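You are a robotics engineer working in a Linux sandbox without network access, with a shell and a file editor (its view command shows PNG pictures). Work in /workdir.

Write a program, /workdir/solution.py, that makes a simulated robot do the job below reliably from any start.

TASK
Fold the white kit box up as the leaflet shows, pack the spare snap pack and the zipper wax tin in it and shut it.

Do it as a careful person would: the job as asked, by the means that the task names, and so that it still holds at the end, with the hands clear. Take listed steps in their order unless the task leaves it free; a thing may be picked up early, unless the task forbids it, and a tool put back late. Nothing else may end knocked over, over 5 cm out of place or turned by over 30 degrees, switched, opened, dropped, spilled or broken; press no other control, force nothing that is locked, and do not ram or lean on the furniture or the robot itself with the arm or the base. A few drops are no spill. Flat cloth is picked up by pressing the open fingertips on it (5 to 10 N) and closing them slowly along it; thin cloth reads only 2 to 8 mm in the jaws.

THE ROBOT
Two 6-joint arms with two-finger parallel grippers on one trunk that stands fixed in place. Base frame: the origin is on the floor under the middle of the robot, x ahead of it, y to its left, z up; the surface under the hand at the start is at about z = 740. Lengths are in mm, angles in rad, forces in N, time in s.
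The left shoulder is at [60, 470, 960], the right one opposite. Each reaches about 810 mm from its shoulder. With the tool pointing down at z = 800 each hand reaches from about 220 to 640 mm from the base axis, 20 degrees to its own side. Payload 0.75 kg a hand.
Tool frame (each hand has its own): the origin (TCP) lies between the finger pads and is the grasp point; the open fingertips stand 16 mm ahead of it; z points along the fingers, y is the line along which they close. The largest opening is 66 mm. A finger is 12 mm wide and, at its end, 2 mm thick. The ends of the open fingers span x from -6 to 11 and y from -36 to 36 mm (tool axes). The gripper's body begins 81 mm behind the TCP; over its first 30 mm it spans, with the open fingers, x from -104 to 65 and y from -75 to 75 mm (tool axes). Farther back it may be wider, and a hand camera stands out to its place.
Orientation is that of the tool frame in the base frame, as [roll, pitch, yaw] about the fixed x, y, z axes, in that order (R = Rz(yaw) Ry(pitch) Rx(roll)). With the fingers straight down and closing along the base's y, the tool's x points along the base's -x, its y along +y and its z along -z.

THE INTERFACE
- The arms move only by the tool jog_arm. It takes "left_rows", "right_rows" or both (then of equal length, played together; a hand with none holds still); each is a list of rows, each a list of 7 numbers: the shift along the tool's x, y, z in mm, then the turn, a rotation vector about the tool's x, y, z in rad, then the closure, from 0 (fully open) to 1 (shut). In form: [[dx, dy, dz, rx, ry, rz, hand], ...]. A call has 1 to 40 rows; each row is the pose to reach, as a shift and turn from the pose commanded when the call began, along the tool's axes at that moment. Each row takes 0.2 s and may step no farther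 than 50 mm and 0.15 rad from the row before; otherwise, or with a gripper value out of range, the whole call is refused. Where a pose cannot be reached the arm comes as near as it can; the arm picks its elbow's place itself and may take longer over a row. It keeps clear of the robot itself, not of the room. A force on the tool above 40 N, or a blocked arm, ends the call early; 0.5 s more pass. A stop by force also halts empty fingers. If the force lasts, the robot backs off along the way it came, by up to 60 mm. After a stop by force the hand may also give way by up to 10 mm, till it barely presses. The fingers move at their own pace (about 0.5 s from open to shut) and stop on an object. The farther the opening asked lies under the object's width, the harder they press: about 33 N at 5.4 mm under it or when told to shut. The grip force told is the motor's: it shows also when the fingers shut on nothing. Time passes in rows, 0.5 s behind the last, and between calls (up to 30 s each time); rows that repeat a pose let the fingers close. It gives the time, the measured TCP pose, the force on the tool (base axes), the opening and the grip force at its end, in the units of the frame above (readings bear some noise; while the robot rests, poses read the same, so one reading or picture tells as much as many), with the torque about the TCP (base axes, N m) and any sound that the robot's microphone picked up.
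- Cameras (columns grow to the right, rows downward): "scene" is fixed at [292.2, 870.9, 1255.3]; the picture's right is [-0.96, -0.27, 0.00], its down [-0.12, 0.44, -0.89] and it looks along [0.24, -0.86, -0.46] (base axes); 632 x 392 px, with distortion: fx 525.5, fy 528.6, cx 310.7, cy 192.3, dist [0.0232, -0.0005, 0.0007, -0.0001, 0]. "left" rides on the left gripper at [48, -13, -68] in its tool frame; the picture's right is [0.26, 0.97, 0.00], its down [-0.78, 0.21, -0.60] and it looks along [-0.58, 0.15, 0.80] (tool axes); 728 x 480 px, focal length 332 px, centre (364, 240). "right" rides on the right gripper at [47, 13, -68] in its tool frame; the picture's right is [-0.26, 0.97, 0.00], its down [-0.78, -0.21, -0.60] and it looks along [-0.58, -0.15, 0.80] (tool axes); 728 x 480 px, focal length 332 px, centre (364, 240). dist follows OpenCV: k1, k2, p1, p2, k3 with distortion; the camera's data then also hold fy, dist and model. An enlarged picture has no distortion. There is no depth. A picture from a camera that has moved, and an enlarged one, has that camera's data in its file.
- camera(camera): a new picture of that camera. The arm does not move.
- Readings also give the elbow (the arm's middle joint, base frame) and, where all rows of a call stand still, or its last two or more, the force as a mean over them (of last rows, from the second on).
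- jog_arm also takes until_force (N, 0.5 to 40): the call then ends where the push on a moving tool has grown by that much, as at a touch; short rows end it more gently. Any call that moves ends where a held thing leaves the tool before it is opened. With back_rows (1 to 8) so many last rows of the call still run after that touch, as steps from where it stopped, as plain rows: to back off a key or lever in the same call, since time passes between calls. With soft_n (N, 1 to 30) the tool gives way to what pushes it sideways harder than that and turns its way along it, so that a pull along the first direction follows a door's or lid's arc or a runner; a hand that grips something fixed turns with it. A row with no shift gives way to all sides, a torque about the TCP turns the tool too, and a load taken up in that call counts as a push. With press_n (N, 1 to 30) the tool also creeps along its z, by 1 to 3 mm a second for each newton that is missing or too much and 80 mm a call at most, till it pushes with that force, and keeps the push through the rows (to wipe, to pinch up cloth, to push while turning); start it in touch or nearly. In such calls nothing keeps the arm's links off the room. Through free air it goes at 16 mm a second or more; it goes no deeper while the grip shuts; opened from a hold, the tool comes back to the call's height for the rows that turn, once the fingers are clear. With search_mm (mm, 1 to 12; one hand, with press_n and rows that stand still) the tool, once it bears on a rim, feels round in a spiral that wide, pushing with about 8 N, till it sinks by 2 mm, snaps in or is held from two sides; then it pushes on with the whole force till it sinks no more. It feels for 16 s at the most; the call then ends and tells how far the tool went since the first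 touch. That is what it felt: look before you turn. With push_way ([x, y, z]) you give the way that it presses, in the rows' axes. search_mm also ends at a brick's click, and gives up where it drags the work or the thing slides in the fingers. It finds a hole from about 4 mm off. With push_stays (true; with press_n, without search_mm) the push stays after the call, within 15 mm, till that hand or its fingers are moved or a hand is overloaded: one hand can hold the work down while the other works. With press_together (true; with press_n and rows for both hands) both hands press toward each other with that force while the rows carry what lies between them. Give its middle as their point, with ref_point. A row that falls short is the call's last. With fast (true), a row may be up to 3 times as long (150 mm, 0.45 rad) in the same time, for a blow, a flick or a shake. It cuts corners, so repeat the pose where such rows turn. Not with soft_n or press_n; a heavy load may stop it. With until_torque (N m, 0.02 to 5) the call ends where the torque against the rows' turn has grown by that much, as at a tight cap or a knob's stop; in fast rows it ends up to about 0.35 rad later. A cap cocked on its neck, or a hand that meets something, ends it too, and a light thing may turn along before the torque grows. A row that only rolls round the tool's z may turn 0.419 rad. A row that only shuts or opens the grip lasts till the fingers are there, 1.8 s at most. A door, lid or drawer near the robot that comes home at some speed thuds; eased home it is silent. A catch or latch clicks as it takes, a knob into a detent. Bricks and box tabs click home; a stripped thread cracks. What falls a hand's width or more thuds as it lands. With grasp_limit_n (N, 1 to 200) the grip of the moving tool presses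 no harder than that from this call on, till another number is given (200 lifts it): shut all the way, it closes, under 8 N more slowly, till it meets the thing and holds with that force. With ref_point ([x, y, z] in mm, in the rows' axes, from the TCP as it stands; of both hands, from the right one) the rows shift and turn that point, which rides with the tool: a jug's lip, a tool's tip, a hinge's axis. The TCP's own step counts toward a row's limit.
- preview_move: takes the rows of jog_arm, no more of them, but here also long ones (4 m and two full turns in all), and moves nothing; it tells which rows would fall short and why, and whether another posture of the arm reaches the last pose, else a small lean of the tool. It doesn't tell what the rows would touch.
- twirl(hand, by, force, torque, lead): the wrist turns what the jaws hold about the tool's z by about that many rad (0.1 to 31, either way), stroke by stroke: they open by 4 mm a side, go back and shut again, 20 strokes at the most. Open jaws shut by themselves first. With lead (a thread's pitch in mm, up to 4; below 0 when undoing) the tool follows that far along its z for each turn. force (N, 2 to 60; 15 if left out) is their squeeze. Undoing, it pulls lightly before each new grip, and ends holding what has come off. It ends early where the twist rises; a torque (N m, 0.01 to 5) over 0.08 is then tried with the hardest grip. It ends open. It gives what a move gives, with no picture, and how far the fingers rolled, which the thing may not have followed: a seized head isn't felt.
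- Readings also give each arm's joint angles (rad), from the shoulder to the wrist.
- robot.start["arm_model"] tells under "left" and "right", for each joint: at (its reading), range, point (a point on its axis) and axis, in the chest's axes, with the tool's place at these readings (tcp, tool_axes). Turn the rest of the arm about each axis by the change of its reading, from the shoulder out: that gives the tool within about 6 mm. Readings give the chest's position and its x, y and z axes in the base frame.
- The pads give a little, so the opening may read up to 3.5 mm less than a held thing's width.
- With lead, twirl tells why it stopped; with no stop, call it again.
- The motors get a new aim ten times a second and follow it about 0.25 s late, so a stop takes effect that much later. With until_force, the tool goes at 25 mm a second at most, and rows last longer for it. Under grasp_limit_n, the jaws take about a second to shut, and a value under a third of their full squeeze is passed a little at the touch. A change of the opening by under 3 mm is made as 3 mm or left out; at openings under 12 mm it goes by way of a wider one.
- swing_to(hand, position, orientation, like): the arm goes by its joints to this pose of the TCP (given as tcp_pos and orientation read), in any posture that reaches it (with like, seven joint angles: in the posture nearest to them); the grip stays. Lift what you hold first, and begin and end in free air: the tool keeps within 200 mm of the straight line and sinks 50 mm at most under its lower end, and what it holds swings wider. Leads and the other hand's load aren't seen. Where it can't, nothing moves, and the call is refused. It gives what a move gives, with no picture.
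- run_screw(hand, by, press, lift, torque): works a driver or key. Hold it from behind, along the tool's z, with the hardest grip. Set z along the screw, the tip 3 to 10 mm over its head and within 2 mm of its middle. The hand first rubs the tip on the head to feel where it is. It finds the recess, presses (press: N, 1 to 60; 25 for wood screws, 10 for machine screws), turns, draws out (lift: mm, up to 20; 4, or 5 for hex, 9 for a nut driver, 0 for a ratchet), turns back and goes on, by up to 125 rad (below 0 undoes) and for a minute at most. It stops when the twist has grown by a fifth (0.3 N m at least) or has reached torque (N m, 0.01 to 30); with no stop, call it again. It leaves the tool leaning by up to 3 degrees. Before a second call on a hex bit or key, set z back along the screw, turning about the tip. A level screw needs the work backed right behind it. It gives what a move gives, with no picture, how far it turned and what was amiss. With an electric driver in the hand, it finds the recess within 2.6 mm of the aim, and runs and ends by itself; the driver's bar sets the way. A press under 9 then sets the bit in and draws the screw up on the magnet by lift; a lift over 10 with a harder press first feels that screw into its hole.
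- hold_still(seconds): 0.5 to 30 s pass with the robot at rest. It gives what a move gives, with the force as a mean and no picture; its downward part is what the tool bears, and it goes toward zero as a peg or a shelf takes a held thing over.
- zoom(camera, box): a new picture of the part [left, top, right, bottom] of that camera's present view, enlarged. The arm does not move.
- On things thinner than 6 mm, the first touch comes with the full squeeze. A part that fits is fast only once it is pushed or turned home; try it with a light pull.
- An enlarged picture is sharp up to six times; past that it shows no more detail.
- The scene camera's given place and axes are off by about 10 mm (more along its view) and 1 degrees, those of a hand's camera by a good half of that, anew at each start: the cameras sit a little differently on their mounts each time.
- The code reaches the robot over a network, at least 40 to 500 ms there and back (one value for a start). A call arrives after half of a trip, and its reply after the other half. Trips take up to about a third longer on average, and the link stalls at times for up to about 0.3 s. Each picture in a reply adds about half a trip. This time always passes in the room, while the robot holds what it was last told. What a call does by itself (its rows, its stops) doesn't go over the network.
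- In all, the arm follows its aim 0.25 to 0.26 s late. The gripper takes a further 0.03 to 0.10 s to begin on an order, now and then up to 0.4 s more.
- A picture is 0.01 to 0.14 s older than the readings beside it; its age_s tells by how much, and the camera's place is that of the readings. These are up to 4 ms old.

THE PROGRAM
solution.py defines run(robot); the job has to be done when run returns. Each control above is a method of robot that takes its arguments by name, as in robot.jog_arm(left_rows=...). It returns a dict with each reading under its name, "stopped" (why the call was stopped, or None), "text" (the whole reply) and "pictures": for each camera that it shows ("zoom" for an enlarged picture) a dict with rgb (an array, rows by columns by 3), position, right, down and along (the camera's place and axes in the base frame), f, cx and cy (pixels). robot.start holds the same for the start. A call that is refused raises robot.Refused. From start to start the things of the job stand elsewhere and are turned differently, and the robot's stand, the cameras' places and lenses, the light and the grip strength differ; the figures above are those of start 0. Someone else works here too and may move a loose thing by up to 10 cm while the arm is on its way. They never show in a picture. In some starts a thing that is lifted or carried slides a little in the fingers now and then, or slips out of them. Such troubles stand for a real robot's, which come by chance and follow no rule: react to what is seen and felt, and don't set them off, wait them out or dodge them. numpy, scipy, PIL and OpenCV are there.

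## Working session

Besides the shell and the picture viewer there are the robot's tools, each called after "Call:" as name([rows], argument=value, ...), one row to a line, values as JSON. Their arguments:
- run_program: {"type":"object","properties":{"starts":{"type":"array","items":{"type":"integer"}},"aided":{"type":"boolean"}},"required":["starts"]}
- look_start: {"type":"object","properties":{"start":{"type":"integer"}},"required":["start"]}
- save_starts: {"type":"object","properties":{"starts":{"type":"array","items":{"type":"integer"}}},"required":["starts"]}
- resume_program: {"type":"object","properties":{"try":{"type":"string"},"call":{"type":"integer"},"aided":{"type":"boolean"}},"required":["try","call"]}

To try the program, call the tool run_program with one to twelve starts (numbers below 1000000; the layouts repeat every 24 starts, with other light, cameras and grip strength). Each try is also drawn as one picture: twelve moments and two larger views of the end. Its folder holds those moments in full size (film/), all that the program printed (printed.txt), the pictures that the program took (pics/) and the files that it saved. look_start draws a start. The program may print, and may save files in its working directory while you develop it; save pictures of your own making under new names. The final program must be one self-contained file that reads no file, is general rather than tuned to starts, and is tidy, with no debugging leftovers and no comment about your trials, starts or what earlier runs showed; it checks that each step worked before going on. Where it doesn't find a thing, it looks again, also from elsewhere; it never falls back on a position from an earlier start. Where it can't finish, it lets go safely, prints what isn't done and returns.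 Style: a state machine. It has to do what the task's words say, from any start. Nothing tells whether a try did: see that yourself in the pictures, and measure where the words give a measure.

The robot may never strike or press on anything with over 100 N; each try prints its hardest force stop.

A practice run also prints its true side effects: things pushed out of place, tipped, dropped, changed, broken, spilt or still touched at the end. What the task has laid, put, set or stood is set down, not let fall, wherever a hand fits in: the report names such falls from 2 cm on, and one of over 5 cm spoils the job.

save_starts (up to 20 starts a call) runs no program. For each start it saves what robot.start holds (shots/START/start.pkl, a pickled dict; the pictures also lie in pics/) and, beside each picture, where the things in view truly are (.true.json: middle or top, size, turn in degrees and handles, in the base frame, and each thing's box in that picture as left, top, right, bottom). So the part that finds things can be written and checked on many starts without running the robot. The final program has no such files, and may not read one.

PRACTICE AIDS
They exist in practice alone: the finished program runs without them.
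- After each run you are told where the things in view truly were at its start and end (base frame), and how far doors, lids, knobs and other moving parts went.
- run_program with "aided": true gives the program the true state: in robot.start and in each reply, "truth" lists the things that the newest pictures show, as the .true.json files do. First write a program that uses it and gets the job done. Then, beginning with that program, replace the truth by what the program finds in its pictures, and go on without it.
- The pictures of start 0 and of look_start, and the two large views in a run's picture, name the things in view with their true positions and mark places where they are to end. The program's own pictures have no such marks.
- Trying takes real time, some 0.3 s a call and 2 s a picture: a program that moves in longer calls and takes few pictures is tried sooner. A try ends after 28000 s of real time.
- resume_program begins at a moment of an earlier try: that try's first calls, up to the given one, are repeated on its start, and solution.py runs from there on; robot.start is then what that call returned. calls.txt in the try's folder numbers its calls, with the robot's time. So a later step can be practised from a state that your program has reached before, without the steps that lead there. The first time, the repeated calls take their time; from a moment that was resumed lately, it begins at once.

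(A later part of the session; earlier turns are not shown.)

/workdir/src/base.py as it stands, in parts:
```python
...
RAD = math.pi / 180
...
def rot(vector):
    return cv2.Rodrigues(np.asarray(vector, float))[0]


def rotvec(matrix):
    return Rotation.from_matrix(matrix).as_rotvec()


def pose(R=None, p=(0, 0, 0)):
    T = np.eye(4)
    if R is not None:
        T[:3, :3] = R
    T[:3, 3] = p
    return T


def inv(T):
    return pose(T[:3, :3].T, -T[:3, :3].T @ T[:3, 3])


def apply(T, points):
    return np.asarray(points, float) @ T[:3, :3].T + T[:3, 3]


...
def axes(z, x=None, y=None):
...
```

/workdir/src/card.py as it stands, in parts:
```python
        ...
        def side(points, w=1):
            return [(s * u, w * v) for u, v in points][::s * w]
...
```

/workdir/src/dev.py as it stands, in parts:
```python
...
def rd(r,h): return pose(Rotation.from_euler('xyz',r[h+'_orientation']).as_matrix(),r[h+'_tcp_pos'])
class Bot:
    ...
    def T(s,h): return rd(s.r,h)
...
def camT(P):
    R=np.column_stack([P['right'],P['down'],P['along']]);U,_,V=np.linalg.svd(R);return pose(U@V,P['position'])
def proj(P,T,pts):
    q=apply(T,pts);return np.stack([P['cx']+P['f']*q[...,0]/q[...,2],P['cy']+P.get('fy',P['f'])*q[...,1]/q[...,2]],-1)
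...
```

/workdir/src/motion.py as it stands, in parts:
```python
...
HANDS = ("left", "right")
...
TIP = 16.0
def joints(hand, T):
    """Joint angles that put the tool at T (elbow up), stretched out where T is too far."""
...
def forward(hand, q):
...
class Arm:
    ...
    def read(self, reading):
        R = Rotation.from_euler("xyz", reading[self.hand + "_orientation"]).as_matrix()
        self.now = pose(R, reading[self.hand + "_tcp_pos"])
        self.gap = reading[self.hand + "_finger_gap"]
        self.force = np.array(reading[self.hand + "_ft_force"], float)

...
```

```bash
cd /workdir && cat src/dev.py src/dev2.py src/hand0.py mock.py fit0.py fit2.py solution.py top.py mont.py
```

```text
from base import *
from kin0 import *
import time, pickle
np.set_printoptions(precision=1,suppress=True,linewidth=200)
def rd(r,h): return pose(Rotation.from_euler('xyz',r[h+'_orientation']).as_matrix(),r[h+'_tcp_pos'])
class Bot:
    def __init__(s,robot):
        s.robot=robot;s.r=robot.start
        s.cmd={h:rd(s.r,h) for h in SH}
        if s.r['time_s']<.1:
            for h in SH: s.cmd[h][:3,:3]=np.diag([-1.,1,-1])
        s.grip={h:(1. if s.r[h+'_finger_gap']<10 else 0.) for h in SH}
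        s.truth={};s.upd(s.r)
    def upd(s,r):
        for t in r.get('truth') or []: s.truth[t['name'].replace('white kit box ','')]=t
    def T(s,h): return rd(s.r,h)
    def go(s,step=30,turn=0.14,hold=0,grip={},verbose=True,**kw):
        paths={h:kw.pop(h) for h in list(kw) if h in SH}
        for h in paths:
            if not isinstance(paths[h],list): paths[h]=[paths[h]]
        s.grip.update(grip)
        n=len(next(iter(paths.values())));seq={h:[] for h in paths};prev={h:s.cmd[h] for h in paths}
        for i in range(n):
            k=1
            for h in paths:
                D=inv(prev[h])@paths[h][i]
                k=max(k,math.ceil(np.linalg.norm(D[:3,3])/step),math.ceil(np.linalg.norm(rotvec(D[:3,:3]))/turn))
            for h in paths:
                seq[h]+=[blend(prev[h],paths[h][i],(j+1)/k) for j in range(k)];prev[h]=paths[h][i]
        for h in paths: seq[h]+=[seq[h][-1]]*hold
        N=len(seq[h])
        for a in range(0,N,40):
            rows={}
            for h in paths:
                rows[h+'_rows']=[[*map(float,D[:3,3]),*map(float,rotvec(D[:3,:3])),s.grip[h]] for D in (inv(s.cmd[h])@T for T in seq[h][a:a+40])]
                s.cmd[h]=seq[h][a:a+40][-1]
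            t=time.time();s.r=s.robot.jog_arm(**rows,**kw);s.upd(s.r)
            pickle.dump(dict(cmd=dict(s.cmd),r={k:v for k,v in s.r.items() if k!='pictures'},kw=kw),open('log.pkl','ab'))
            if verbose:
                for h in paths:
                    M=s.T(h);print(f"t={s.r['time_s']:.1f} ({time.time()-t:.1f}s) {h} pos",M[:3,3],'err',M[:3,3]-s.cmd[h][:3,3],rotvec(M[:3,:3]@s.cmd[h][:3,:3].T)/RAD,'F',s.r[h+'_ft_force'],'gap',s.r[h+'_finger_gap'],s.r['stopped'] or '')
            if extra(s.r): print('  !',extra(s.r))
            if s.r['stopped']:
                for h in paths: s.cmd[h]=s.T(h)
                break
        return s.r
    def settle(s,h,T,n=2,zgain=1):
        s.go(**{h:T},verbose=False)
        for i in range(n):
            M=s.T(h);C=s.cmd[h].copy();C[:3,3]+=(T[:3,3]-M[:3,3])*[1,1,zgain];C[:3,:3]=T[:3,:3]@M[:3,:3].T@C[:3,:3];s.go(**{h:C},verbose=False)
    def pic(s,c):
        r=s.robot.camera(camera=c);s.upd(r);return r['pictures'][c]
    def zoom(s,c,p,half):
        P=s.robot.start['pictures'][c] if 'pictures' in s.robot.start and c in s.robot.start['pictures'] else s.pic(c)
        d=np.array(p)-P['position'];z=d@P['along'];u=P['cx']+P['f']*(d@P['right'])/z;v=P['cy']+P['f']*(d@P['down'])/z
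        w=half*P['f']/z
        r=s.robot.zoom(camera=c,box=[int(max(0,u-w)),int(max(0,v-w*.62)),int(min(632,u+w)),int(min(392,v+w*.62))]);s.upd(r);return r['pictures']['zoom']
    def angles(s):
        print({k:t['now'] for k,t in s.truth.items() if 'now' in t and abs(t['now'])>0.4},s.truth['white kit box']['centre'],s.truth['white kit box']['yaw'],s.truth['white kit box']['tilt'])
    def box(s):
        t=s.truth['white kit box'];return pose(rot(Z*t['yaw']*RAD),[*t['centre'][:2],740])
def tool(p,az,el,roll=0,tip=16):
    """tip at p; pointing along azimuth az (deg), el deg below horizontal; roll 0: tool x down/back"""
    R=rot(Z*az*RAD)@rot(Y*(90+el)*RAD)@rot(Z*roll*RAD)
    return pose(R,np.array(p,float)-tip*R[:,2])
import json
from PIL import Image
def loadpic(path):
    d=json.load(open(path.replace('.png','.json')));d={k:(np.array(v) if isinstance(v,list) else v) for k,v in d.items()}
    d['rgb']=np.array(Image.open(path).convert('RGB'));return d
def camT(P):
    R=np.column_stack([P['right'],P['down'],P['along']]);U,_,V=np.linalg.svd(R);return pose(U@V,P['position'])
def proj(P,T,pts):
    q=apply(T,pts);return np.stack([P['cx']+P['f']*q[...,0]/q[...,2],P['cy']+P.get('fy',P['f'])*q[...,1]/q[...,2]],-1)
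def jerr(b,h):
    a,_=ik(h,b.cmd[h]);m,_=ik(h,b.T(h));return (m-a)*1000

def ftool(p,az,el,roll,fy):
    T=tool(p,az,el,roll);T[:3,3]-=fy*T[:3,1];return T
def readlog(run):
    f=open(run+'/log.pkl','rb');o=[]
    while True:
        try:o.append(pickle.load(f))
        except EOFError:return o
def extra(r):
    return [l for l in r['text'].split('\n') if not l.startswith(('time_s','left_','right_','chest','stops so far','left joints','right joints'))]
from motion import *
from dev import tool,ftool,extra,loadpic,camT,proj,readlog
from hand0 import hand_gap
import pickle,time
np.set_printoptions(precision=1,suppress=True,linewidth=200)
class Dev(Arms):
    def __init__(s,robot):
        s.truth={};s.scene=None;super().__init__(robot)
    def take(s,r):
        super().take(r)
        s.t=r.get('time_s',getattr(s,'t',0))
        for t in r.get('truth') or []: s.truth[t['name'].replace('white kit box ','')]=t
        e=[l for l in extra(r) if l.strip()] if 'text' in r else []
        if e and 'time_s' in r and len(r.get('pictures') or [])<2: print('  !',[l[:200] for l in e])
        return r
    def pic(s,c): return s.take(s.robot.camera(camera=c))['pictures'][c]
    def zoom(s,p,half):
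        if s.scene is None: s.scene=s.pic('scene')
        P=s.scene;d=np.array(p)-P['position'];z=d@P['along'];u=P['cx']+P['f']*(d@P['right'])/z;v=P['cy']+P['f']*(d@P['down'])/z;w=half*P['f']/z
        return s.take(s.robot.zoom(camera='scene',box=[int(max(0,u-w)),int(max(0,v-w*.62)),int(min(632,u+w)),int(min(392,v+w*.62))]))['pictures']['zoom']
    def angles(s,tag=''):
        t=s.truth['white kit box']
        print(tag,f"t={s.t:.0f}",{k:t['now'] for k,t in s.truth.items() if 'now' in t and abs(t['now'])>0.9},t['centre'],t['yaw'],t['tilt'])
    def box(s):
        t=s.truth['white kit box'];return pose(rot(Z*t['yaw']*RAD),[*t['centre'][:2],740])
    def err(s,h,T,tag=''):
        print(tag,h,'err',s[h].tip-apply(T,TIP*Z),rotvec(s[h].now[:3,:3]@T[:3,:3].T)/RAD,'F',s[h].force,'gap',s[h].gap)
from base import *
from scipy.spatial import ConvexHull
def cub(x0,x1,y0,y1,z0,z1): return np.array([[x,y,z] for x in (x0,x1) for y in (y0,y1) for z in (z0,z1)],float)
def finger(gap,s):
    P=[]
    for d,x0,x1,y0,y1 in [(0,-4,8,0,2),(62,-26,30,4.5,26),(72,-26,30,5,27.5),(97,-18,22,6,27.5)]:
        P+=[[x,s*(gap/2+y),16-d] for x in (x0,x1) for y in (y0,y1)]
    return np.array(P)
def hand_parts(hand,gap):
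    cy=-13 if hand=='left' else 13
    return dict(f1=finger(gap,1),f2=finger(gap,-1),rail=cub(-20,22,-75,75,-103,-75),plate=cub(-35,35,-45,45,-104,-96),cam=cub(40,66,cy-13,cy+13,-90,-63),
      mount=np.vstack([cub(-108,-60,-22,22,-135,-90),cub(-60,-20,-12,12,-150,-125)]),motor=cub(-38,22,-16,16,-152,-106),wrist=cub(-25,25,-28,28,-215,-150))
def samples(P,step=4):
    H=ConvexHull(P);o=[]
    for t in H.simplices:
        a,b,c=P[t];n=int(max(np.linalg.norm(a-b),np.linalg.norm(a-c),np.linalg.norm(b-c))/step)+1
        i,j=np.meshgrid(np.arange(n+1),np.arange(n+1));m=i+j<=n
        o.append(a+np.outer(i[m]/n,b-a)+np.outer(j[m]/n,c-a))
    o=np.vstack(o);_,k=np.unique(np.round(o/(step*.7)),axis=0,return_index=True)
    return np.vstack([o[k],P])
_c={}
def handgeo(hand,gap):
    k=hand,round(gap)
    if k not in _c: _c[k]={n:(samples(P),np.unique(ConvexHull(P).equations.round(4),axis=0)) for n,P in hand_parts(*k).items()}
    return _c[k]
def hand_gap(TL,gl,TR,gr):
    A=handgeo('left',gl);B=handgeo('right',gr);best=(1e9,)
    for na,(p,_) in A.items():
        q=apply(inv(TR)@TL,p)
        for nb,(_,e) in B.items():
            d=(q@e[:,:3].T+e[:,3]).max(1).min()
            if d<best[0]: best=(round(float(d),1),na,nb)
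    return best
def wire(im,P,T,pts,col):
    from dev import proj
    H=ConvexHull(pts);uv=proj(P,T,pts)
    for i,t in enumerate(H.simplices):
        for k in range(3):
            j=H.neighbors[i][k]
            if H.equations[i,:3]@H.equations[j,:3]<.999:
                a,b=[t[m] for m in range(3) if m!=k]
                if apply(T,pts[[a,b]])[:,2].min()>5: cv2.line(im,tuple((uv[a]*16).astype(int)),tuple((uv[b]*16).astype(int)),col,1,cv2.LINE_AA,4)
"""kinematic dry run: python mock.py [start] [x y yaw]"""
import sys,pickle,json,glob,runpy,copy; sys.path.insert(0,'/workdir/src')
from motion import *
from hand0 import hand_gap,handgeo
class Refused(Exception):pass
class Fake:
    Refused=Refused
    def __init__(s,n,box=None):
        d=pickle.load(open(f'/workdir/shots/{n}/start.pkl','rb'));s.pics=d['pictures']
        s.truth=json.load(open(glob.glob(f'/workdir/shots/{n}/pics/*scene*.true.json')[0]))['things']
        if box: s.truth[0]['centre'][:2]=box[:2];s.truth[0]['yaw']=box[2]
        s.T={h:pose(Rotation.from_euler('xyz',d[h+'_orientation']).as_matrix(),d[h+'_tcp_pos']) for h in HANDS};s.gap={h:66. for h in HANDS};s.t=0;s.n=0
        s.start=dict(s.rep(),pictures=s.pics)
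    def rep(s):
        r=dict(time_s=s.t,stopped=None,text='',truth=s.truth,pictures={})
        for h in HANDS:
            r.update({h+'_tcp_pos':s.T[h][:3,3].tolist(),h+'_orientation':Rotation.from_matrix(s.T[h][:3,:3]).as_euler('xyz').tolist(),h+'_finger_gap':s.gap[h],h+'_ft_force':[0,0,0],h+'_finger_force':0})
        return r
    def jog_arm(s,left_rows=None,right_rows=None,**k):
        rows={h:r for h,r in zip(HANDS,(left_rows,right_rows)) if r};T0=dict(s.T);s.n+=1;warn={}
        N=len(next(iter(rows.values())));assert 1<=N<=40
        for i in range(N):
            for h,r in rows.items():
                T=T0[h]@pose(rot(r[i][3:6]),r[i][:3]);D=inv(s.T[h])@T;assert 0<=r[i][6]<=1
                assert np.linalg.norm(D[:3,3])<=50*(3 if k.get('fast') else 1) and np.linalg.norm(rotvec(D[:3,:3]))<=.15*(3 if k.get('fast') else 1)
                s.T[h]=T;s.gap[h]=66*(1-r[i][6]);q=joints(h,T)
                if (q<JOINT_LOW).any() or (q>JOINT_HIGH).any() or np.abs(forward(h,q)-T).max()>.5: warn[h+' limit']=q.round(2).tolist()
                if q[4]<.15: warn[h+' singular']=q.round(2).tolist()
                for n,(p,_) in handgeo(h,s.gap[h]).items():
                    w=apply(T,p)
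                    if n[0]!='f' and w[:,2].min()<745: warn[h+' table '+n]=w[:,2].min().round()
            if np.linalg.norm(s.T['left'][:3,3]-s.T['right'][:3,3])<300:
                g=hand_gap(s.T['left'],s.gap['left'],s.T['right'],s.gap['right'])
                if g[0]<12 and g<warn.get('hands',(99,)): warn['hands']=g
        s.t+=N*.2+.5
        if warn: print('WARN call',s.n,warn)
        return s.rep()
    def hold_still(s,seconds): s.t+=seconds;return s.rep()
    def camera(s,camera): return dict(stopped=None,text='taken',truth=s.truth,pictures={camera:s.pics[camera]})
    def zoom(s,camera,box): return dict(stopped=None,text='taken',truth=s.truth,pictures={'zoom':s.pics[camera]})
a=sys.argv[1:]
import builtins;P=builtins.print
builtins.print=lambda *x,**k:P(*x,**k) if 'file' in k or (x and str(x[0]).startswith(('WARN','#'))) else None
F=Fake(int(a[0]) if a else 20,[float(v) for v in a[1:]] or None);runpy.run_path('/workdir/solution.py')['run'](F);P('ok',F.n,'calls',round(F.t),'s')
import sys; sys.path.insert(0,'src')
from dev import *
from card import *
from scipy.ndimage import map_coordinates
PAN=blank_panels()
def inside(poly,p,m=0):
    a=np.array(poly,float);d=np.roll(a,-1,0)-a;n=np.c_[d[:,1],-d[:,0]];n/=np.linalg.norm(n,axis=1)[:,None]
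    return (((p[:,None]-a)*n).sum(-1)<m).all(1)
S=[]
for k,(_,_,_,poly) in PAN.items():
    a=np.array(poly,float)
    for i in range(len(a)):
        p,q=a[i],a[(i+1)%len(a)];L=np.linalg.norm(q-p);t=(q-p)/L;n=np.array([t[1],-t[0]])
        for s in np.arange(2,L-1.9,3):
            x=p+t*s
            if not any(inside(P[3],(x+n*2.)[None])[0] or inside(P[3],(x+n*.5)[None])[0] for kk,P in PAN.items() if kk!=k): S.append([*x,*t,*n])
for a in np.array(SLOTS):
    for i in range(4):
        p,q=a[i],a[(i+1)%4];L=np.linalg.norm(q-p);t=(q-p)/L;n=np.array([t[1],-t[0]])
        for s in np.arange(2,L-1.9,3): S.append([*(p+t*s),*t,*n])
S=np.array(S);PT=np.c_[S[:,:2],np.full(len(S),2.8)];TN=np.c_[S[:,2:4],np.zeros(len(S))];NN=np.c_[S[:,4:],np.zeros(len(S))]
def prep(P):
    rgb=P['rgb'].astype('f4');I=np.log(cv2.GaussianBlur(rgb[...,2],(0,0),.8)+12)
    white=np.percentile(rgb[...,2],85);dark=(cv2.blur(rgb,(3,3)).max(-1)<.36*white).astype('u1')
    dark=cv2.dilate(cv2.morphologyEx(dark,cv2.MORPH_OPEN,np.ones((9,9))),np.ones((9,9)))
    return cv2.GaussianBlur(rgb[...,2],(0,0),.8)/white,dark
def fit(P,C,ranges=(50,40,30,20,14,10,6,4,3,3)):
    I,dark=prep(P);H,W=I.shape
    for R in ranges:
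        T=inv(C);uv=proj(P,T,PT);d=proj(P,T,PT+NN*.1)-uv;tt=proj(P,T,PT+TN*.1)-uv;n=np.c_[tt[:,1],-tt[:,0]];n/=np.linalg.norm(n,axis=1)[:,None];n*=np.sign((n*d).sum(1))[:,None]
        q=apply(T,PT);ok=(q[:,2]>30)&(uv>3).all(1)&(uv<[W-4,H-4]).all(1)
        s=np.arange(-R-2,R+2.1,.5);xy=uv[:,None]+n[:,None]*s[:,None];c=[xy[...,1],xy[...,0]]
        pr=map_coordinates(I,c,order=1,mode='nearest');dk=map_coordinates(dark,c,order=0,cval=1)
        g=(pr[:,:-4]-pr[:,4:])*(dk[:,2:-2]==0);s=s[2:-2]
        j=np.clip(np.argmax(g*np.exp(-.5*(s/R/.8)**2),1),1,len(s)-2);r=np.arange(len(j))
        for _ in range(2): j=np.clip(j+np.argmax(np.stack([g[r,j-1],g[r,j],g[r,j+1]]),0)-1,1,len(s)-2)
        a,b_,c_=g[r,j-1],g[r,j],g[r,j+1];off=s[j]+.5*np.clip(.5*(a-c_)/np.minimum(a-2*b_+c_,-1e-6),-1,1);ok&=(b_>.13)&(a>0)&(c_>0)
        G=np.c_[n,-(n*q[:,:2]).sum(1)/q[:,2]]*P['f']/q[:,2:];J=np.c_[G,np.cross(q,G)][ok];e=off[ok];x=np.zeros(6)
        for _ in range(8):
            w=1/(1+((e-J@x)/(R/5))**2)**2;A=J.T@(J*w[:,None])/(R/3)**2+np.diag([1e-2]*3+[300]*3);x=np.linalg.solve(A,J.T@(w*e)/(R/3)**2)
        C=C@inv(pose(rot(x[3:]),x[:3]))
    return C,ok,off,A,np.abs((n*d).sum(1))*10
def boxT(tr):
    c=np.array(tr['white kit box']['centre'][:2]);v=np.array(tr['lid']['centre'][:2])-tr['inner wall']['centre'][:2]
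    return pose(rot(Z*(math.atan2(v[1],v[0])-math.pi/2)),[*c,740])
if __name__=='__main__':
    out=[];acc=0;cnt=0
    us=np.arange(-150,150,.25);vs=np.arange(-195,300,.25);G=np.stack([*np.meshgrid(us,vs),np.full((len(vs),len(us)),2.8)],-1)
    for st in (20,3,7):
        V=pickle.load(open(f'runs/027_start{st}/views.pkl','rb'));B=boxT(V['truth'])
        for h,T,w,P,g in V['views']:
            C0=inv(B)@camT(P);C,ok,off,A,sc=fit(P,C0);good=(ok&(np.abs(off)<1.5)).sum()
            sd=np.sqrt(np.diag(np.linalg.inv(A)));out.append(dict(st=st,h=h,T=T,way=w,C=B@C,C0=camT(P),A=A,good=good,n=ok.sum()))
            if 0 and good>110 and sd[:3].max()<1:
                uv=proj(P,inv(C),G).astype('f4');I,dark=prep(P);m=cv2.remap(1-dark,uv[...,0],uv[...,1],cv2.INTER_NEAREST)/np.maximum(apply(inv(C),G)[...,2],50)**4
                acc=acc+cv2.remap(P['rgb'].astype('f4'),uv[...,0],uv[...,1],cv2.INTER_LINEAR)*m[...,None];cnt=cnt+m
        print(np.mean([o['good']/o['n'] for o in out if o['st']==st]));([(int(o['good']),int(o['n'])) for o in out if o['st']==st])
    pickle.dump(out,open('fits.pkl','wb'))
    #(im.astype('u1').transpose(1,0,2))).resize((1485,900)).save('pics/m.png')
import sys; sys.path.insert(0,'src')
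from motion import *
import pickle
from scipy.optimize import least_squares
np.set_printoptions(precision=1,suppress=True,linewidth=200)
F=pickle.load(open('fits.pkl','rb'))
def chain(h,q):
    R=np.eye(3);p=SHOULDER[h].copy();ax=[];pt=[]
    for a,(k,d) in zip(q,[(Z,None),(Y,UPPER_ARM*rot(Y*ELBOW_OFFSET)@Z),(Y,FOREARM*Z),(Z,None),(Y,None),(Z,WRIST*Z)]):
        ax.append(R@k);pt.append(p.copy());R=R@rot(k*a)
        if d is not None:p=p+R@d
    return np.array(ax),np.array(pt),pose(R,p)
def grav(h,q):
    ax,pt,T=chain(h,q);m=[(.8,(pt[1]+pt[2])/2,2),(.75,pt[2]*.45+pt[4]*.55,3),(1.0,pt[4]+T[:3,2]*75,6)]
    return np.array([sum(w*9.81*np.cross(c-pt[j],-Z)@ax[j]/1000 for w,c,n in m if j<n) for j in range(6)])
def tw(x): return pose(rot(x[3:]/1000),x[:3])
for st in (20,3,7):
  for h in HANDS:
    D=[f for f in F if f['st']==st and f['h']==h and f['good']>.8*f['n'] and np.sqrt(np.diag(np.linalg.inv(f['A'])))[:3].max()<1.2]
    Q=[joints(h,f['T']) for f in D];G=[grav(h,q) for q in Q];M=inv(D[0]['T'])@D[0]['C0']
    tipc=apply(inv(M),TIP*Z)
    def res(x,mode):
        o=[]
        for f,q,g in zip(D,Q,G):
            d=x[:6].copy()
            if 'g' in mode: d+=x[12:18]*g
            if 's' in mode: d+=x[18:24]*np.tanh(g/.05)
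            if 'w' in mode: d+=x[24:30]*f['way']
            if 'k' in mode: d+=x[30:36]*(q-Q[0])
            C=forward(h,q+d/1000)@M@tw(x[6:12]);o.append(np.r_[apply(C,tipc)-apply(f['C'],tipc),rotvec(C[:3,:3]@f['C'][:3,:3].T)/RAD*3])
        return np.r_[np.ravel(o),x[:6]/40,x[6:9]/5,x[9:12]/10,x[12:]/40]
    r=res(np.zeros(36),'')[:len(D)*6].reshape(-1,6);print(st,h,len(D),'raw',np.sqrt((r**2).mean(0))/[1,1,1,3,3,3])
    for mode in ['','g','gs','gw','gk']:
        s=least_squares(res,np.zeros(36),args=(mode,),loss='soft_l1');r=s.fun[:len(D)*6].reshape(-1,6)
        print('  ',mode.ljust(3),(np.sqrt((r**2).mean(0))/[1,1,1,3,3,3]).round(2).tolist(),s.x[:6],s.x[6:12],*[s.x[12+6*i:18+6*i] for i,c in enumerate('gswk') if c in mode])
import sys; sys.path.insert(0,'/workdir/src')
from dev2 import *
def run(robot):
    b=Dev(robot);B=b.box();rng=np.random.default_rng(2);c=B[:3,3]
    park={'left':tool([330,330,930],-40,80,0),'right':tool([330,-330,930],40,80,0)}
    b.travel(**park);out=[]
    for h,s in (('left',1),('right',-1)):
        for i in range(26):
            while True:
                p=[rng.uniform(330,500),s*rng.uniform(-40,200),rng.uniform(790,900)]
                T=tool(p,-s*rng.uniform(0,110),rng.uniform(50,88),rng.choice([0,0,90*s,-90*s]))
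                look=T[:3,:3]@[-.58,0,.8];cam=apply(T,[48,0,-68]);hit=cam+look*(740-cam[2])/look[2]
                q=joints(h,T)
                if spare(h,T)>.08 and look[2]<-.55 and np.linalg.norm((hit-c)[:2])<170 and np.abs(q-joints(h,b[h].now)).max()<2.2: break
            b.travel(**{h:T});r=b.reply;P=b.pic(h);out.append((h,b[h].now,b[h].way,P,b[h].gap))
        b.travel(**{h:park[h]})
    pickle.dump(dict(views=out,truth=b.truth),open('views.pkl','wb'))
import sys,glob; sys.path.insert(0,'src')
from dev import *
def ortho(P,x0,x1,y0,y1,res,z=740):
    xs=np.arange(x1,x0,-res);ys=np.arange(y1,y0,-res);G=np.stack([*np.meshgrid(xs,ys,indexing='ij'),np.full((len(xs),len(ys)),z)],-1)
    q=apply(inv(camT(P)),G);x=q[...,0]/q[...,2];y=q[...,1]/q[...,2];r2=x*x+y*y;d=P.get('dist')
    k=1+d[0]*r2+d[1]*r2*r2 if d is not None else 1
    u=P['cx']+P['f']*x*k;v=P['cy']+P.get('fy',P['f'])*y*k;u[q[...,2]<1]=-9
    return cv2.remap(P['rgb'],u.astype('f4'),v.astype('f4'),cv2.INTER_LINEAR)
if __name__=='__main__':
  T=[]
  for s in range(24):
    P=loadpic(f'shots/{s}/pics/000_scene.png');im=ortho(P,100,800,-450,500,3)
    for x in range(200,800,100): cv2.line(im,(0,int((800-x)/3)),(400,int((800-x)/3)),(0,255,255) if x in(300,600) else (0,120,120),1)
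    cv2.line(im,(int(500/3),0),(int(500/3),300),(0,255,255),1);cv2.putText(im,str(s),(3,14),0,.5,(0,255,0),2);T.append(im)
  Image.fromarray(np.vstack([np.hstack(T[i:i+5] if i<20 else T[i:]+[T[0]*0]) for i in range(0,24,5)])).save('pics/m.png')
import sys,glob
from PIL import Image,ImageDraw
# mont.py cols scale files...
cols=int(sys.argv[1]);sc=float(sys.argv[2]);f=[p for a in sys.argv[3:] for p in sorted(glob.glob(a))]
I=[Image.open(p).convert('RGB') for p in f];w=int(max(i.width for i in I)*sc);h=int(max(i.height for i in I)*sc)
W=Image.new('RGB',(w*cols,h*((len(I)+cols-1)//cols)))
for k,i in enumerate(I):
    i=i.resize((int(i.width*sc),int(i.height*sc)),Image.LANCZOS);ImageDraw.Draw(i).text((2,2),f[k].split('/')[-1],fill=(0,255,0));W.paste(i,((k%cols)*w,(k//cols)*h))
W.save('/workdir/pics/m.png');print(W.size,len(I))
```

View /workdir/start0/pics/000_scene.png

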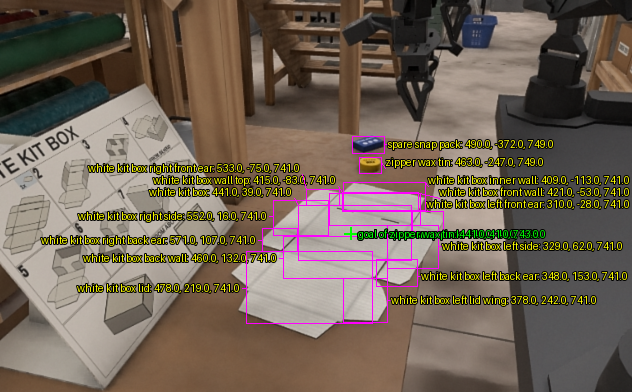

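View /workdir/start0/pics/000_left.png

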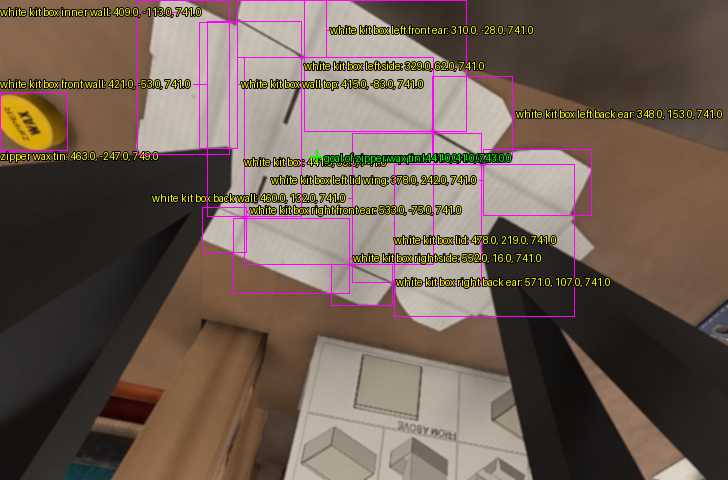

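```bash
cd /workdir
cat > t3.py <<'E'
import sys; sys.path.insert(0,'src')
from dev import *
import pickle
for s in range(0,24,4):
    d=pickle.load(open(f'shots/{s}/start.pkl','rb'))
    o=[s,d['chest position']]
    for h in ('left','right'):
        P=d['pictures'][h];M=inv(rd(d,h))@camT(P);o+=[M[:3,3],round(P['f'],1),P['cx'],P['cy']]
    print(*o, d['pictures']['scene']['position'])
print({k:v for k,v in d['pictures']['left'].items() if k!='rgb'});print(d.keys())
ims=[]
for st in (20,3,7):
    V=pickle.load(open(f'runs/027_start{st}/views.pkl','rb'))
    for h in ('left','right'):
        A=np.array([v[3]['rgb'] for v in V['views'] if v[0]==h]);m=np.percentile(A,85,axis=0).astype('u1');ims.append(cv2.resize(m,None,fx=.6,fy=.6,interpolation=cv2.INTER_AREA))
Image.fromarray(np.vstack([np.hstack(ims[0::2]),np.hstack(ims[1::2])])).save('pics/m.png')
E
python t3.py; python fit2.py | grep -v '^   g'
```

```text
0 [-0.1, -0.0, 960.1] [ 47.6 -12.3 -67. ] 331.6 364.0 240.0 [ 47.9  13.5 -67.4] 331.6 364.0 240.0 [ 292.2  870.9 1255.3]
4 [0.0, 0.1, 959.8] [ 47.7 -12.8 -67.2] 331.6 364.0 240.0 [ 48.4  13.1 -67.3] 331.6 364.0 240.0 [ 193.6 -882.1 1150.4]
8 [0.0, 0.2, 960.1] [ 47.4 -12.8 -66.7] 331.6 364.0 240.0 [ 48.4  12.2 -67.5] 331.6 364.0 240.0 [  35.6 -794.9 1199.6]
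12 [0.0, 0.2, 960.0] [ 47.6 -13.1 -66.9] 331.6 364.0 240.0 [ 48.7  12.9 -67.1] 331.6 364.0 240.0 [ 146.1  825.4 1082.9]
16 [-0.0, -0.1, 960.1] [ 47.8 -13.  -67. ] 331.6 364.0 240.0 [ 48.3  13.4 -67.5] 331.6 364.0 240.0 [ 199.6  838.  1209.4]
20 [-0.2, 0.3, 960.0] [ 47.5 -12.7 -66.9] 331.6 364.0 240.0 [ 48.1  13.8 -67.2] 331.6 364.0 240.0 [ 281.3  940.  1140. ]
{'position': array([ 296. ,   74.1, 1105.9]), 'right': array([-0.3,  1. ,  0. ]), 'down': array([0.8, 0.2, 0.6]), 'along': array([ 0.6,  0.2, -0.8]), 'f': 331.6, 'cx': 364.0, 'cy': 240.0, 'age_s': 0.03}
dict_keys(['stopped', 'text', 'time_s', 'left_tcp_pos', 'left_orientation', 'left_ft_force', 'left_torque', 'left_finger_gap', 'left_finger_force', 'left_joint angles', 'left_elbow', 'right_tcp_pos', 'right_orientation', 'right_ft_force', 'right_torque', 'right_finger_gap', 'right_finger_force', 'right_joint angles', 'right_elbow', 'chest position', 'chest axes', 'pictures', 'arm_model'])
20 left 26 raw [2.5 2.2 5.2 2.4 1.3 2. ]
       [0.52, 0.82, 0.79, 0.13, 0.21, 0.14] [ 12.4  -6.6   5.8 -52.2 -13.7   0.5] [ 1.1 -0.1 -3.3 -5.9  2.3  1.4]
20 right 24 raw [7.5 5.9 4.5 1.  0.7 1.9]
       [0.7, 1.13, 0.87, 0.17, 0.25, 0.16] [  7.5 -10.8  10.6  -7.1 -15.1  39.8] [-2.6 -6.4 -7.3 -4.7  6.   8.8]
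3 left 23 raw [4.  4.4 3.7 0.9 1.6 4.3]
       [0.58, 0.81, 0.92, 0.2, 0.22, 0.21] [ 11.3   2.3  -1.1 -27.4   5.7 -50.8] [0.6 7.4 0.5 0.5 7.1 1.8]
3 right 26 raw [ 7.2 10.2  2.1  0.5  2.8  1. ]
       [0.81, 1.55, 1.4, 0.22, 0.33, 0.21] [ 24.1 -10.7  16.2 -39.2 -36.5  17. ] [ 4.3  3.6  6.6 -2.1 -2.9 -1.7]
7 left 23 raw [2.5 2.3 2.  1.3 0.7 1.1]
       [0.99, 0.72, 0.58, 0.21, 0.26, 0.2] [ -8.1  11.4 -19.1  27.5  20.8 -37.2] [-1.2  3.5 -0.2 -5.1  3.7  0.7]
7 right 26 raw [ 6.   8.2 10.8  2.6  0.4  2.5]
       [1.03, 1.02, 1.28, 0.15, 0.29, 0.21] [  4.5  18.7 -27.6 -31.4  41.1 -22.4] [  1.2   3.1 -15.5  -1.1  -4.4  -5.5]
```

View /workdir/pics/m.png

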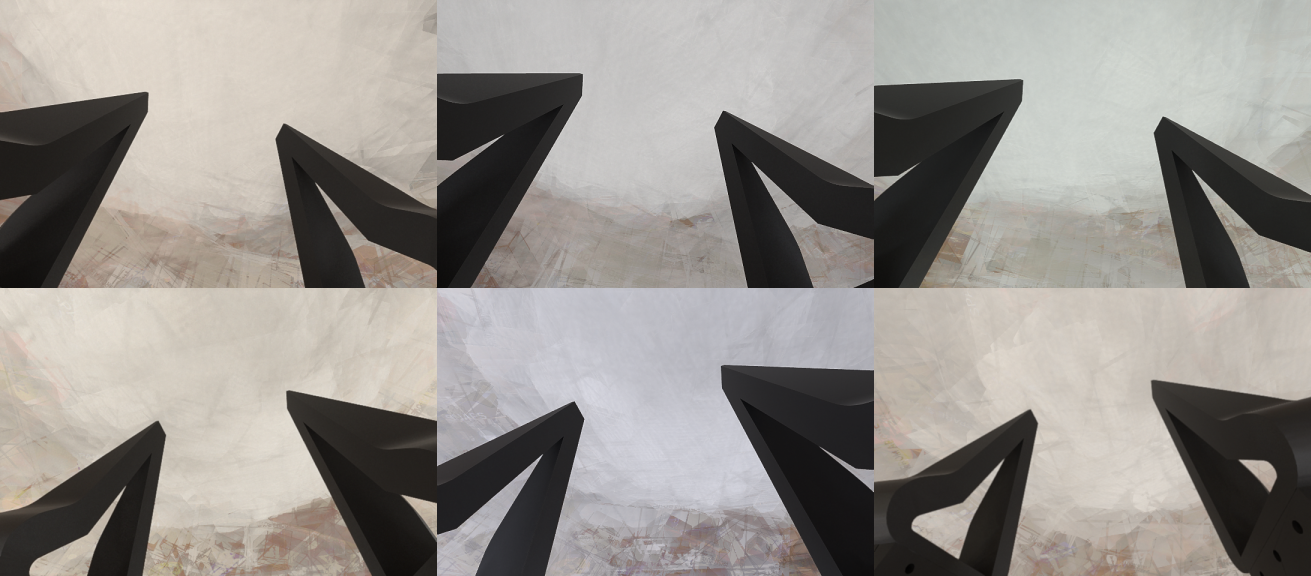

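```bash
cd /workdir && cat > fit3.py <<'E'
import sys; sys.path.insert(0,'src')
from motion import *
from dev import camT,proj
import pickle
from scipy.optimize import least_squares
from scipy.ndimage import map_coordinates
np.set_printoptions(precision=2,suppress=True,linewidth=200)
F=pickle.load(open('fits.pkl','rb'))
def tw(x): return pose(rot(x[3:]/1000),x[:3])
sets=[]
for st in (20,3,7):
  V=pickle.load(open(f'runs/027_start{st}/views.pkl','rb'))
  for h in HANDS:
    D=[f for f in F if f['st']==st and f['h']==h and f['good']>.8*f['n'] and np.sqrt(np.diag(np.linalg.inv(f['A'])))[:3].max()<1.2]
    Ms=[inv(f['T'])@f['C0'] for f in D];M=pose(Rotation.from_matrix([m[:3,:3] for m in Ms]).mean().as_matrix(),np.mean([m[:3,3] for m in Ms],0))
    print(h,M[:3,3],np.std([m[:3,3] for m in Ms],0),M[:3,:3].T.ravel()*100,np.mean([v[4] for v in V['views'] if v[0]==h]))
    A=np.array([v[3]['rgb'] for v in V['views'] if v[0]==h]);m=np.percentile(A,85,axis=0).mean(-1)
    up=cv2.resize(m.astype('f4'),None,fx=4,fy=4,interpolation=cv2.INTER_CUBIC);thr=(np.percentile(m[:200],60)+45)/2
    cs=sorted(cv2.findContours((up<thr).astype('u1'),cv2.RETR_EXTERNAL,cv2.CHAIN_APPROX_NONE)[0],key=len)[-2:];cs=sorted([(c[:,0]+.5)/4-.5 for c in cs],key=lambda c:c[:,0].mean())
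    L=[]
    for s,c in zip((-1,1),cs):
        tip=c[np.argmax(-s*c[:,0]-c[:,1]*.8)];c2=c[np.linalg.norm(c-tip,axis=1)<130]
        ap=cv2.approxPolyDP(c.astype('f4'),2.,True)[:,0];near=ap[np.linalg.norm(ap-tip,axis=1)<45];print('   ',s,near.tolist())
        L.append(c2[::12])
    sets.append(dict(h=h,D=D,Q=[joints(h,f['T']) for f in D],M=M,L=L,P=V['views'][0][3]))
def corners(g,s):
    y=33
    return np.array([[30,s*(y+g[0]),-46+g[1]],[g[2],s*(y+g[3]),16+g[4]],[g[5],s*(y+g[6]),16+g[7]],[-26+g[8],s*(y+g[9]),-46]])
g0=np.array([26,0,8,2,0,-4,1,0,0,4.5]);gs=np.array([10,1,3,2,.5,3,2,.5,1,10])
def dist(c,uv):
    o=[]
    for a,b in zip(uv[:-1],uv[1:]):
        d=b-a;t=np.clip((c-a)@d/(d@d),0,1);o.append(np.linalg.norm(c-a-t[:,None]*d,axis=1))
    return np.min(o,0)
def res(x,wf,parts=False):
    g=x[:10];o=[(g-g0)/gs];of=[]
    for k,S in enumerate(sets):
        y=x[10+12*k:22+12*k];M=S['M']@tw(y[6:]);tipc=apply(inv(S['M']),TIP*Z)
        r=[]
        for f,q in zip(S['D'],S['Q']):
            C=forward(S['h'],q+y[:6]/1000)@M;r.append(np.r_[apply(C,tipc)-apply(f['C'],tipc),rotvec(C[:3,:3]@f['C'][:3,:3].T)/RAD*4])
        o+=[np.ravel(r),y[:6]/40,y[6:9]/6,y[9:]/7]
        d=np.concatenate([dist(c,proj(S['P'],inv(M),corners(g,s))) for s,c in zip((-1,1),S['L'])]);o.append(d*wf)
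        if parts: print(S['h'],np.sqrt((np.array(r)**2).mean(0)),'px',np.sqrt((d**2).mean()).round(2),y)
    return np.concatenate(o)
x=np.r_[g0,np.zeros(72)]
for wf in (0.003,.05,.5):
    x=least_squares(res,x,args=(wf,),loss='soft_l1',max_nfev=12).x;print(wf,x[:10]);res(x,wf,True)
print(corners(x[:10],1))
E
time python fit3.py
```

```text
left [ 47.72 -12.77 -66.85] [0.31 0.38 0.23] [ 25.45  96.71  -0.   -77.64  20.43 -59.61 -57.65  15.17  80.29] 66.0
    -1 [[246.875, 154.125], [237.375, 152.875], [245.875, 186.125]]
    1 [[471.625, 206.125], [458.875, 233.625], [479.625, 207.875]]
right [ 47.48  13.03 -67.25] [0.91 0.61 0.3 ] [-25.74  96.63  -0.09 -77.53 -20.71 -59.67 -57.68 -15.29  80.25] 66.0
    -1 [[264.125, 221.625], [258.625, 222.125], [276.125, 246.625]]
    1 [[477.125, 171.375], [478.625, 201.625], [486.875, 171.125]]
left [ 47.76 -12.55 -66.73] [0.53 0.5  0.34] [ 25.67  96.65   0.09 -77.54  20.65 -59.67 -57.69  15.25  80.24] 66.0
    -1 [[242.125, 123.125], [240.375, 160.625]]
    1 [[476.125, 184.375], [461.625, 213.125]]
right [ 48.1   12.41 -67.52] [0.89 0.9  0.38] [-25.57  96.68  -0.03 -77.59 -20.54 -59.65 -57.67 -15.23  80.26] 66.0
    -1 [[228.875, 188.625], [245.375, 218.125]]
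    1 [[473.125, 129.375], [474.625, 166.875]]
left [ 47.54 -12.5  -67.09] [0.29 0.42 0.26] [ 25.65  96.65  -0.1  -77.61  20.53 -59.63 -57.62  15.37  80.28] 66.0
    -1 [[247.625, 132.875], [246.125, 167.875]]
    1 [[480.625, 194.125], [465.625, 221.375]]
right [ 46.83  12.24 -66.26] [0.72 0.87 0.28] [-25.55  96.68   0.   -77.58 -20.5  -59.68 -57.7  -15.25  80.24] 66.0
    -1 [[260.625, 202.125], [272.625, 226.375]]
    1 [[462.375, 153.625], [464.125, 183.125]]
0.003 [25.95 -0.03  7.57  1.91 -0.01 -3.78  1.2  -0.    0.03  4.76]
left [0.71 1.14 0.93 2.22 1.97 0.88] px 16.92 [  6.29  -3.72  -0.87 -34.56  -7.79  -8.3    2.06   0.07  -3.75  -4.42  -0.59 -10.18]
right [1.06 0.96 0.93 0.91 1.76 0.83] px 12.01 [ 4.41 -5.95  2.91  0.13 -8.72 17.89 -2.02 -5.55 -6.86 -4.42 -8.7  14.91]
left [0.58 0.89 0.94 0.7  0.98 0.9 ] px 20.91 [ 11.79   1.11   1.03 -27.19   3.42 -26.21  -0.57   6.87   0.29  -0.89  19.01 -17.34]
right [1.07 1.3  1.56 1.25 4.28 1.4 ] px 18.72 [ 17.35  -2.65   0.1  -21.83 -17.41   1.33   4.93   3.4    6.66   3.38  -7.95  -4.43]
left [1.04 0.99 0.73 2.16 1.98 0.93] px 19.48 [ -3.05   2.56  -3.94  13.88   6.6  -11.18  -1.17   4.     1.42   0.07  12.64  -3.74]
right [1.86 1.82 1.08 2.01 2.23 0.99] px 11.7 [  3.67   5.73  -2.91 -28.15  19.22 -17.21   0.56   4.24 -14.32   5.11   4.44 -17.19]
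0.05 [11.27 -4.43  7.69  0.83  0.16 -0.87 -1.27 -0.09  0.92 12.96]
left [0.5  0.84 0.81 0.48 0.82 0.55] px 12.06 [ 12.47  -7.14   6.24 -52.09 -13.94  -1.21   1.57  -0.32  -3.52  -7.99   1.21   2.99]
right [0.73 1.16 0.88 0.65 1.   0.63] px 8.98 [  7.73  -9.47  10.68  -7.31 -16.83  40.1   -3.22  -4.84  -6.74  -3.88   4.01   5.76]
left [0.62 0.86 0.96 0.78 0.84 0.83] px 15.6 [ 11.28   0.51  -0.99 -26.61   6.76 -52.43   0.4    6.2    0.82  -1.52   5.35   3.34]
right [0.87 1.57 1.45 0.83 1.22 0.82] px 14.97 [ 24.06 -12.15  17.19 -39.63 -37.11  21.06   4.13   2.77   7.1   -2.02  -0.05  -3.91]
left [0.99 0.74 0.57 0.84 1.02 0.82] px 14.95 [ -8.06  11.25 -19.58  27.8   21.98 -33.88  -0.53   3.18   0.54  -6.41   3.69   0.73]
right [1.03 1.05 1.28 0.58 1.12 0.84] px 3.95 [  4.46  19.12 -28.29 -31.37  41.77 -33.4    1.67   2.7  -15.33  -1.84  -8.49  -2.67]
0.5 [ 21.64 -17.56   8.05   0.63   2.58  -0.74  -0.55  -0.28   5.44   5.11]
left [0.53 0.87 0.83 0.47 0.81 0.53] px 12.89 [ 12.46  -8.61   6.51 -52.08 -13.    -1.22   1.6   -0.7   -2.84  -7.86   1.33   3.08]
right [0.72 1.2  0.9  0.66 1.03 0.62] px 9.1 [  7.84  -7.85  10.23  -7.46 -18.05  39.78  -3.18  -4.46  -7.56  -3.35   3.89   6.3 ]
left [0.82 0.87 0.98 0.8  0.88 0.83] px 17.2 [ 10.33  -0.41  -0.98 -25.75   7.44 -51.1    0.97   5.75   1.21  -1.96   6.64  -0.29]
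right [0.82 1.65 1.37 0.96 1.19 0.86] px 16.34 [ 24.82 -11.03  17.21 -39.77 -37.63  21.41   3.54   2.83   6.32  -3.17  -0.43  -4.01]
left [1.03 0.75 0.58 0.99 1.03 0.9 ] px 16.35 [ -9.17   9.77 -19.39  29.21  22.73 -31.97  -0.22   2.66   1.11  -5.96   5.24  -4.57]
right [1.08 1.15 1.22 0.65 1.21 0.89] px 0.55 [  4.78  17.46 -28.3  -31.86  42.69 -34.45   1.38   1.98 -14.68  -1.38  -8.97  -0.35]
[[ 30.    54.64 -63.56]
 [  8.05  33.63  18.58]
 [ -0.74  32.45  15.72]
 [-20.56  38.11 -46.  ]]
real	0m41.679s
user	0m44.381s
sys	0m0.371s
```

```bash
cd /workdir && python - <<'E'
import re
s=open('fit3.py').read()
s=s.replace("L.append(c2[::12])","hull=cv2.convexHull(c2.astype('f4'));L.append(np.array([p for p in c2[::12] if cv2.pointPolygonTest(hull,tuple(map(float,p)),True)<2.5]))")
s=s.replace("print('   ',s,near.tolist())","").replace("for wf in (0.003,.05,.5)","for wf in (.05,.5)").replace("    print(h,M[:3,3]","    if 0:print(h,M[:3,3]")
s=s.replace("M=pose(Rotation.from_matrix([m[:3,:3] for m in Ms]).mean().as_matrix(),np.mean([m[:3,3] for m in Ms],0))","e=1 if h=='left' else -1;M=pose(axes([-.5766,e*.1527,.8026],x=[e*.256,.9666,0]),[47.6,-e*12.65,-67])")
open('fit3.py','w').write(s)
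E
time python fit3.py
```

```text
0.05 [19.46 -8.53  7.22  0.14  0.1  -2.04  0.05  0.01  0.24  7.52]
left [0.61 1.03 0.83 1.32 1.43 0.69] px 7.17 [  8.63  -4.83   1.29 -41.48  -9.78  -5.17   1.73  -0.4   -3.54  -6.24  -0.31  -4.37]
right [0.97 0.96 0.9  0.84 1.32 0.73] px 6.86 [  5.7   -5.9    4.65  -3.18 -11.4   20.55  -1.59  -4.92  -7.33  -5.42  -7.41  18.01]
left [0.56 0.87 0.95 0.75 0.9  0.86] px 7.73 [ 11.56   0.48   0.52 -27.33   4.47 -27.45  -0.44   6.22   0.71  -1.12  19.14 -17.12]
right [0.95 1.29 1.47 1.23 3.11 1.16] px 5.53 [ 19.8   -3.59   3.73 -28.29 -23.48   3.9    4.68   3.62   5.59   1.92  -8.83  -2.48]
left [0.94 0.92 0.65 1.61 1.72 0.82] px 7.33 [ -4.8    3.7   -6.85  18.8    9.87 -14.09  -1.06   3.75   1.34  -0.81  13.96  -5.71]
right [1.36 1.47 1.06 1.48 2.2  0.86] px 3.75 [  4.21   7.29  -9.14 -30.79  25.85 -16.92   0.36   3.42 -12.88   4.27   3.5  -16.61]
0.5 [ 20.72 -18.28   8.52   0.2    1.34  -0.8   -0.39  -0.04   3.77   5.2 ]
left [0.57 1.02 0.82 0.99 1.06 0.57] px 6.42 [ 10.04  -6.22   2.65 -45.29  -9.96  -4.65   1.48  -0.59  -2.98  -6.98  -0.17  -0.02]
right [1.01 0.98 0.93 0.88 1.28 0.72] px 6.11 [  6.13  -4.8    5.45  -4.18 -13.28  21.8   -1.34  -4.12  -7.87  -4.99  -7.05  17.35]
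left [0.72 0.86 0.96 0.99 0.78 0.91] px 6.8 [ 11.89  -1.01   0.3  -28.5    6.1  -29.45  -0.11   5.41   1.38  -2.26  18.16 -12.66]
right [0.98 1.35 1.35 1.33 2.61 1.15] px 4.67 [ 21.06  -4.68   5.64 -30.52 -25.41   6.08   4.     3.14   5.57  -0.38  -8.67  -2.85]
left [0.9  0.84 0.62 1.56 1.54 0.75] px 6.81 [ -6.14   4.07  -8.62  21.22  11.42 -14.57  -0.91   3.12   1.25  -1.45  14.47  -8.98]
right [1.24 1.37 1.05 1.68 2.15 0.92] px 1.52 [  5.2    8.97 -12.37 -32.09  27.49 -18.49  -0.15   3.05 -13.38   4.14   2.56 -11.08]
[[ 30.    53.72 -64.28]
 [  8.52  33.2   17.34]
 [ -0.8   32.61  15.96]
 [-22.23  38.2  -46.  ]]
real	0m27.588s
user	0m29.347s
sys	0m0.237s
```

```bash
cd /workdir && python - <<'E'
s=open('fit3.py').read()
s=s.replace("hull=cv2.convexHull(c2.astype('f4'));L.append(np.array([p for p in c2[::12] if cv2.pointPolygonTest(hull,tuple(map(float,p)),True)<2.5]))","hull=cv2.convexHull(c2.astype('f4'));L.append(np.array([p for p in c2[::12] if cv2.pointPolygonTest(hull,tuple(map(float,p)),True)<2.5 and np.linalg.norm(p-tip)<118]))")
s=s.replace("x=least_squares(res,x,args=(wf,),loss='soft_l1',max_nfev=12).x","x=least_squares(res,x,args=(wf,),x_scale='jac',max_nfev=12).x").replace("P=V['views'][0][3]","P=V['views'][0][3],m=m")
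s+='''
ims=[]
for k,S in enumerate(sets):
    M=S['M']@tw(x[16+12*k:22+12*k])
    for s in (-1,1):
        uv=proj(S['P'],inv(M),corners(x[:10],s));c=(uv[1]-[60-s*30,20]).astype(int);im=cv2.cvtColor(cv2.resize((S['m'][c[1]:c[1]+120,c[0]:c[0]+120]**.6*9).astype('u1'),None,fx=2,fy=2),cv2.COLOR_GRAY2RGB)
        cv2.polylines(im,[(((uv-c+.5)*2-.5)*16).astype(int)],False,(255,0,0),1,cv2.LINE_AA,4);ims.append(im)
from PIL import Image
Image.fromarray(np.vstack([np.hstack(ims[:6]),np.hstack(ims[6:])])).save('pics/m.png')
'''
open('fit3.py','w').write(s)
E
time python fit3.py
```

```text
0.05 [ 9.3  -1.35  7.47  0.48  0.14 -1.94  0.03  0.04  0.05  7.33]
left [0.52 0.82 0.8  0.52 0.81 0.55] px 1.83 [ 12.55  -6.61   5.88 -52.24 -13.89   1.94   1.36  -0.48  -3.62  -7.72   2.36   2.02]
right [0.7  1.14 0.86 0.7  0.97 0.64] px 3.31 [  7.59  -9.79  11.01  -7.39 -16.54  40.55  -2.93  -4.82  -6.84  -4.75   4.44   6.83]
left [0.6  0.83 0.91 0.8  0.86 0.83] px 3.85 [ 11.01   2.02  -1.59 -26.86   6.24 -50.61   0.67   6.19   0.6   -2.     6.22   0.73]
right [0.87 1.57 1.39 0.92 1.16 0.85] px 3.23 [ 24.26 -11.3   17.16 -40.21 -37.54  18.98   3.59   2.85   6.09  -3.06  -0.87  -1.94]
left [1.   0.73 0.59 0.87 0.97 0.79] px 3.35 [ -8.04  12.21 -19.95  27.03  21.58 -32.06  -0.34   3.47   0.17  -6.64   6.27  -0.08]
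right [1.04 1.07 1.27 0.66 1.03 0.83] px 2.58 [  4.1   18.63 -27.65 -30.48  41.92 -32.38   1.41   2.88 -14.06  -2.7   -7.35  -4.79]
0.5 [ 14.56 -10.41   8.78   0.07   1.01  -0.16  -0.65  -0.34   3.43   5.35]
left [0.54 0.85 0.83 0.49 0.8  0.52] px 0.5 [ 12.52  -8.78   6.78 -52.21 -12.93   2.57   1.36  -0.88  -2.82  -7.46   2.83   1.47]
right [0.74 1.19 0.87 0.7  1.01 0.63] px 0.88 [  7.7   -7.41  10.46  -7.52 -18.38  33.1   -2.38  -4.11  -7.79  -3.98   0.15  12.99]
left [0.91 0.91 0.96 0.89 0.81 0.81] px 0.96 [ 10.49   0.03  -2.16 -26.48   8.85 -42.12   0.75   5.09   1.34  -3.12  11.48  -6.89]
right [0.97 1.66 1.32 1.02 1.13 0.88] px 0.91 [ 24.92 -10.37  16.5  -40.58 -37.47  20.91   3.04   2.58   5.54  -4.18  -0.18  -2.87]
left [1.06 0.79 0.57 0.96 0.97 0.84] px 0.67 [ -8.35   9.37 -19.88  27.5   24.08 -16.5   -0.94   2.35   1.24  -7.16  15.55 -13.3 ]
right [1.04 1.21 1.18 0.72 1.07 0.87] px 0.59 [  4.06  16.06 -27.24 -30.43  43.56 -46.59   2.02   2.04 -13.12  -2.38 -15.75   6.73]
[[ 30.    47.56 -56.41]
 [  8.78  33.07  17.01]
 [ -0.16  32.35  15.66]
 [-22.57  38.35 -46.  ]]
real	0m30.076s
user	0m31.910s
sys	0m0.295s
```

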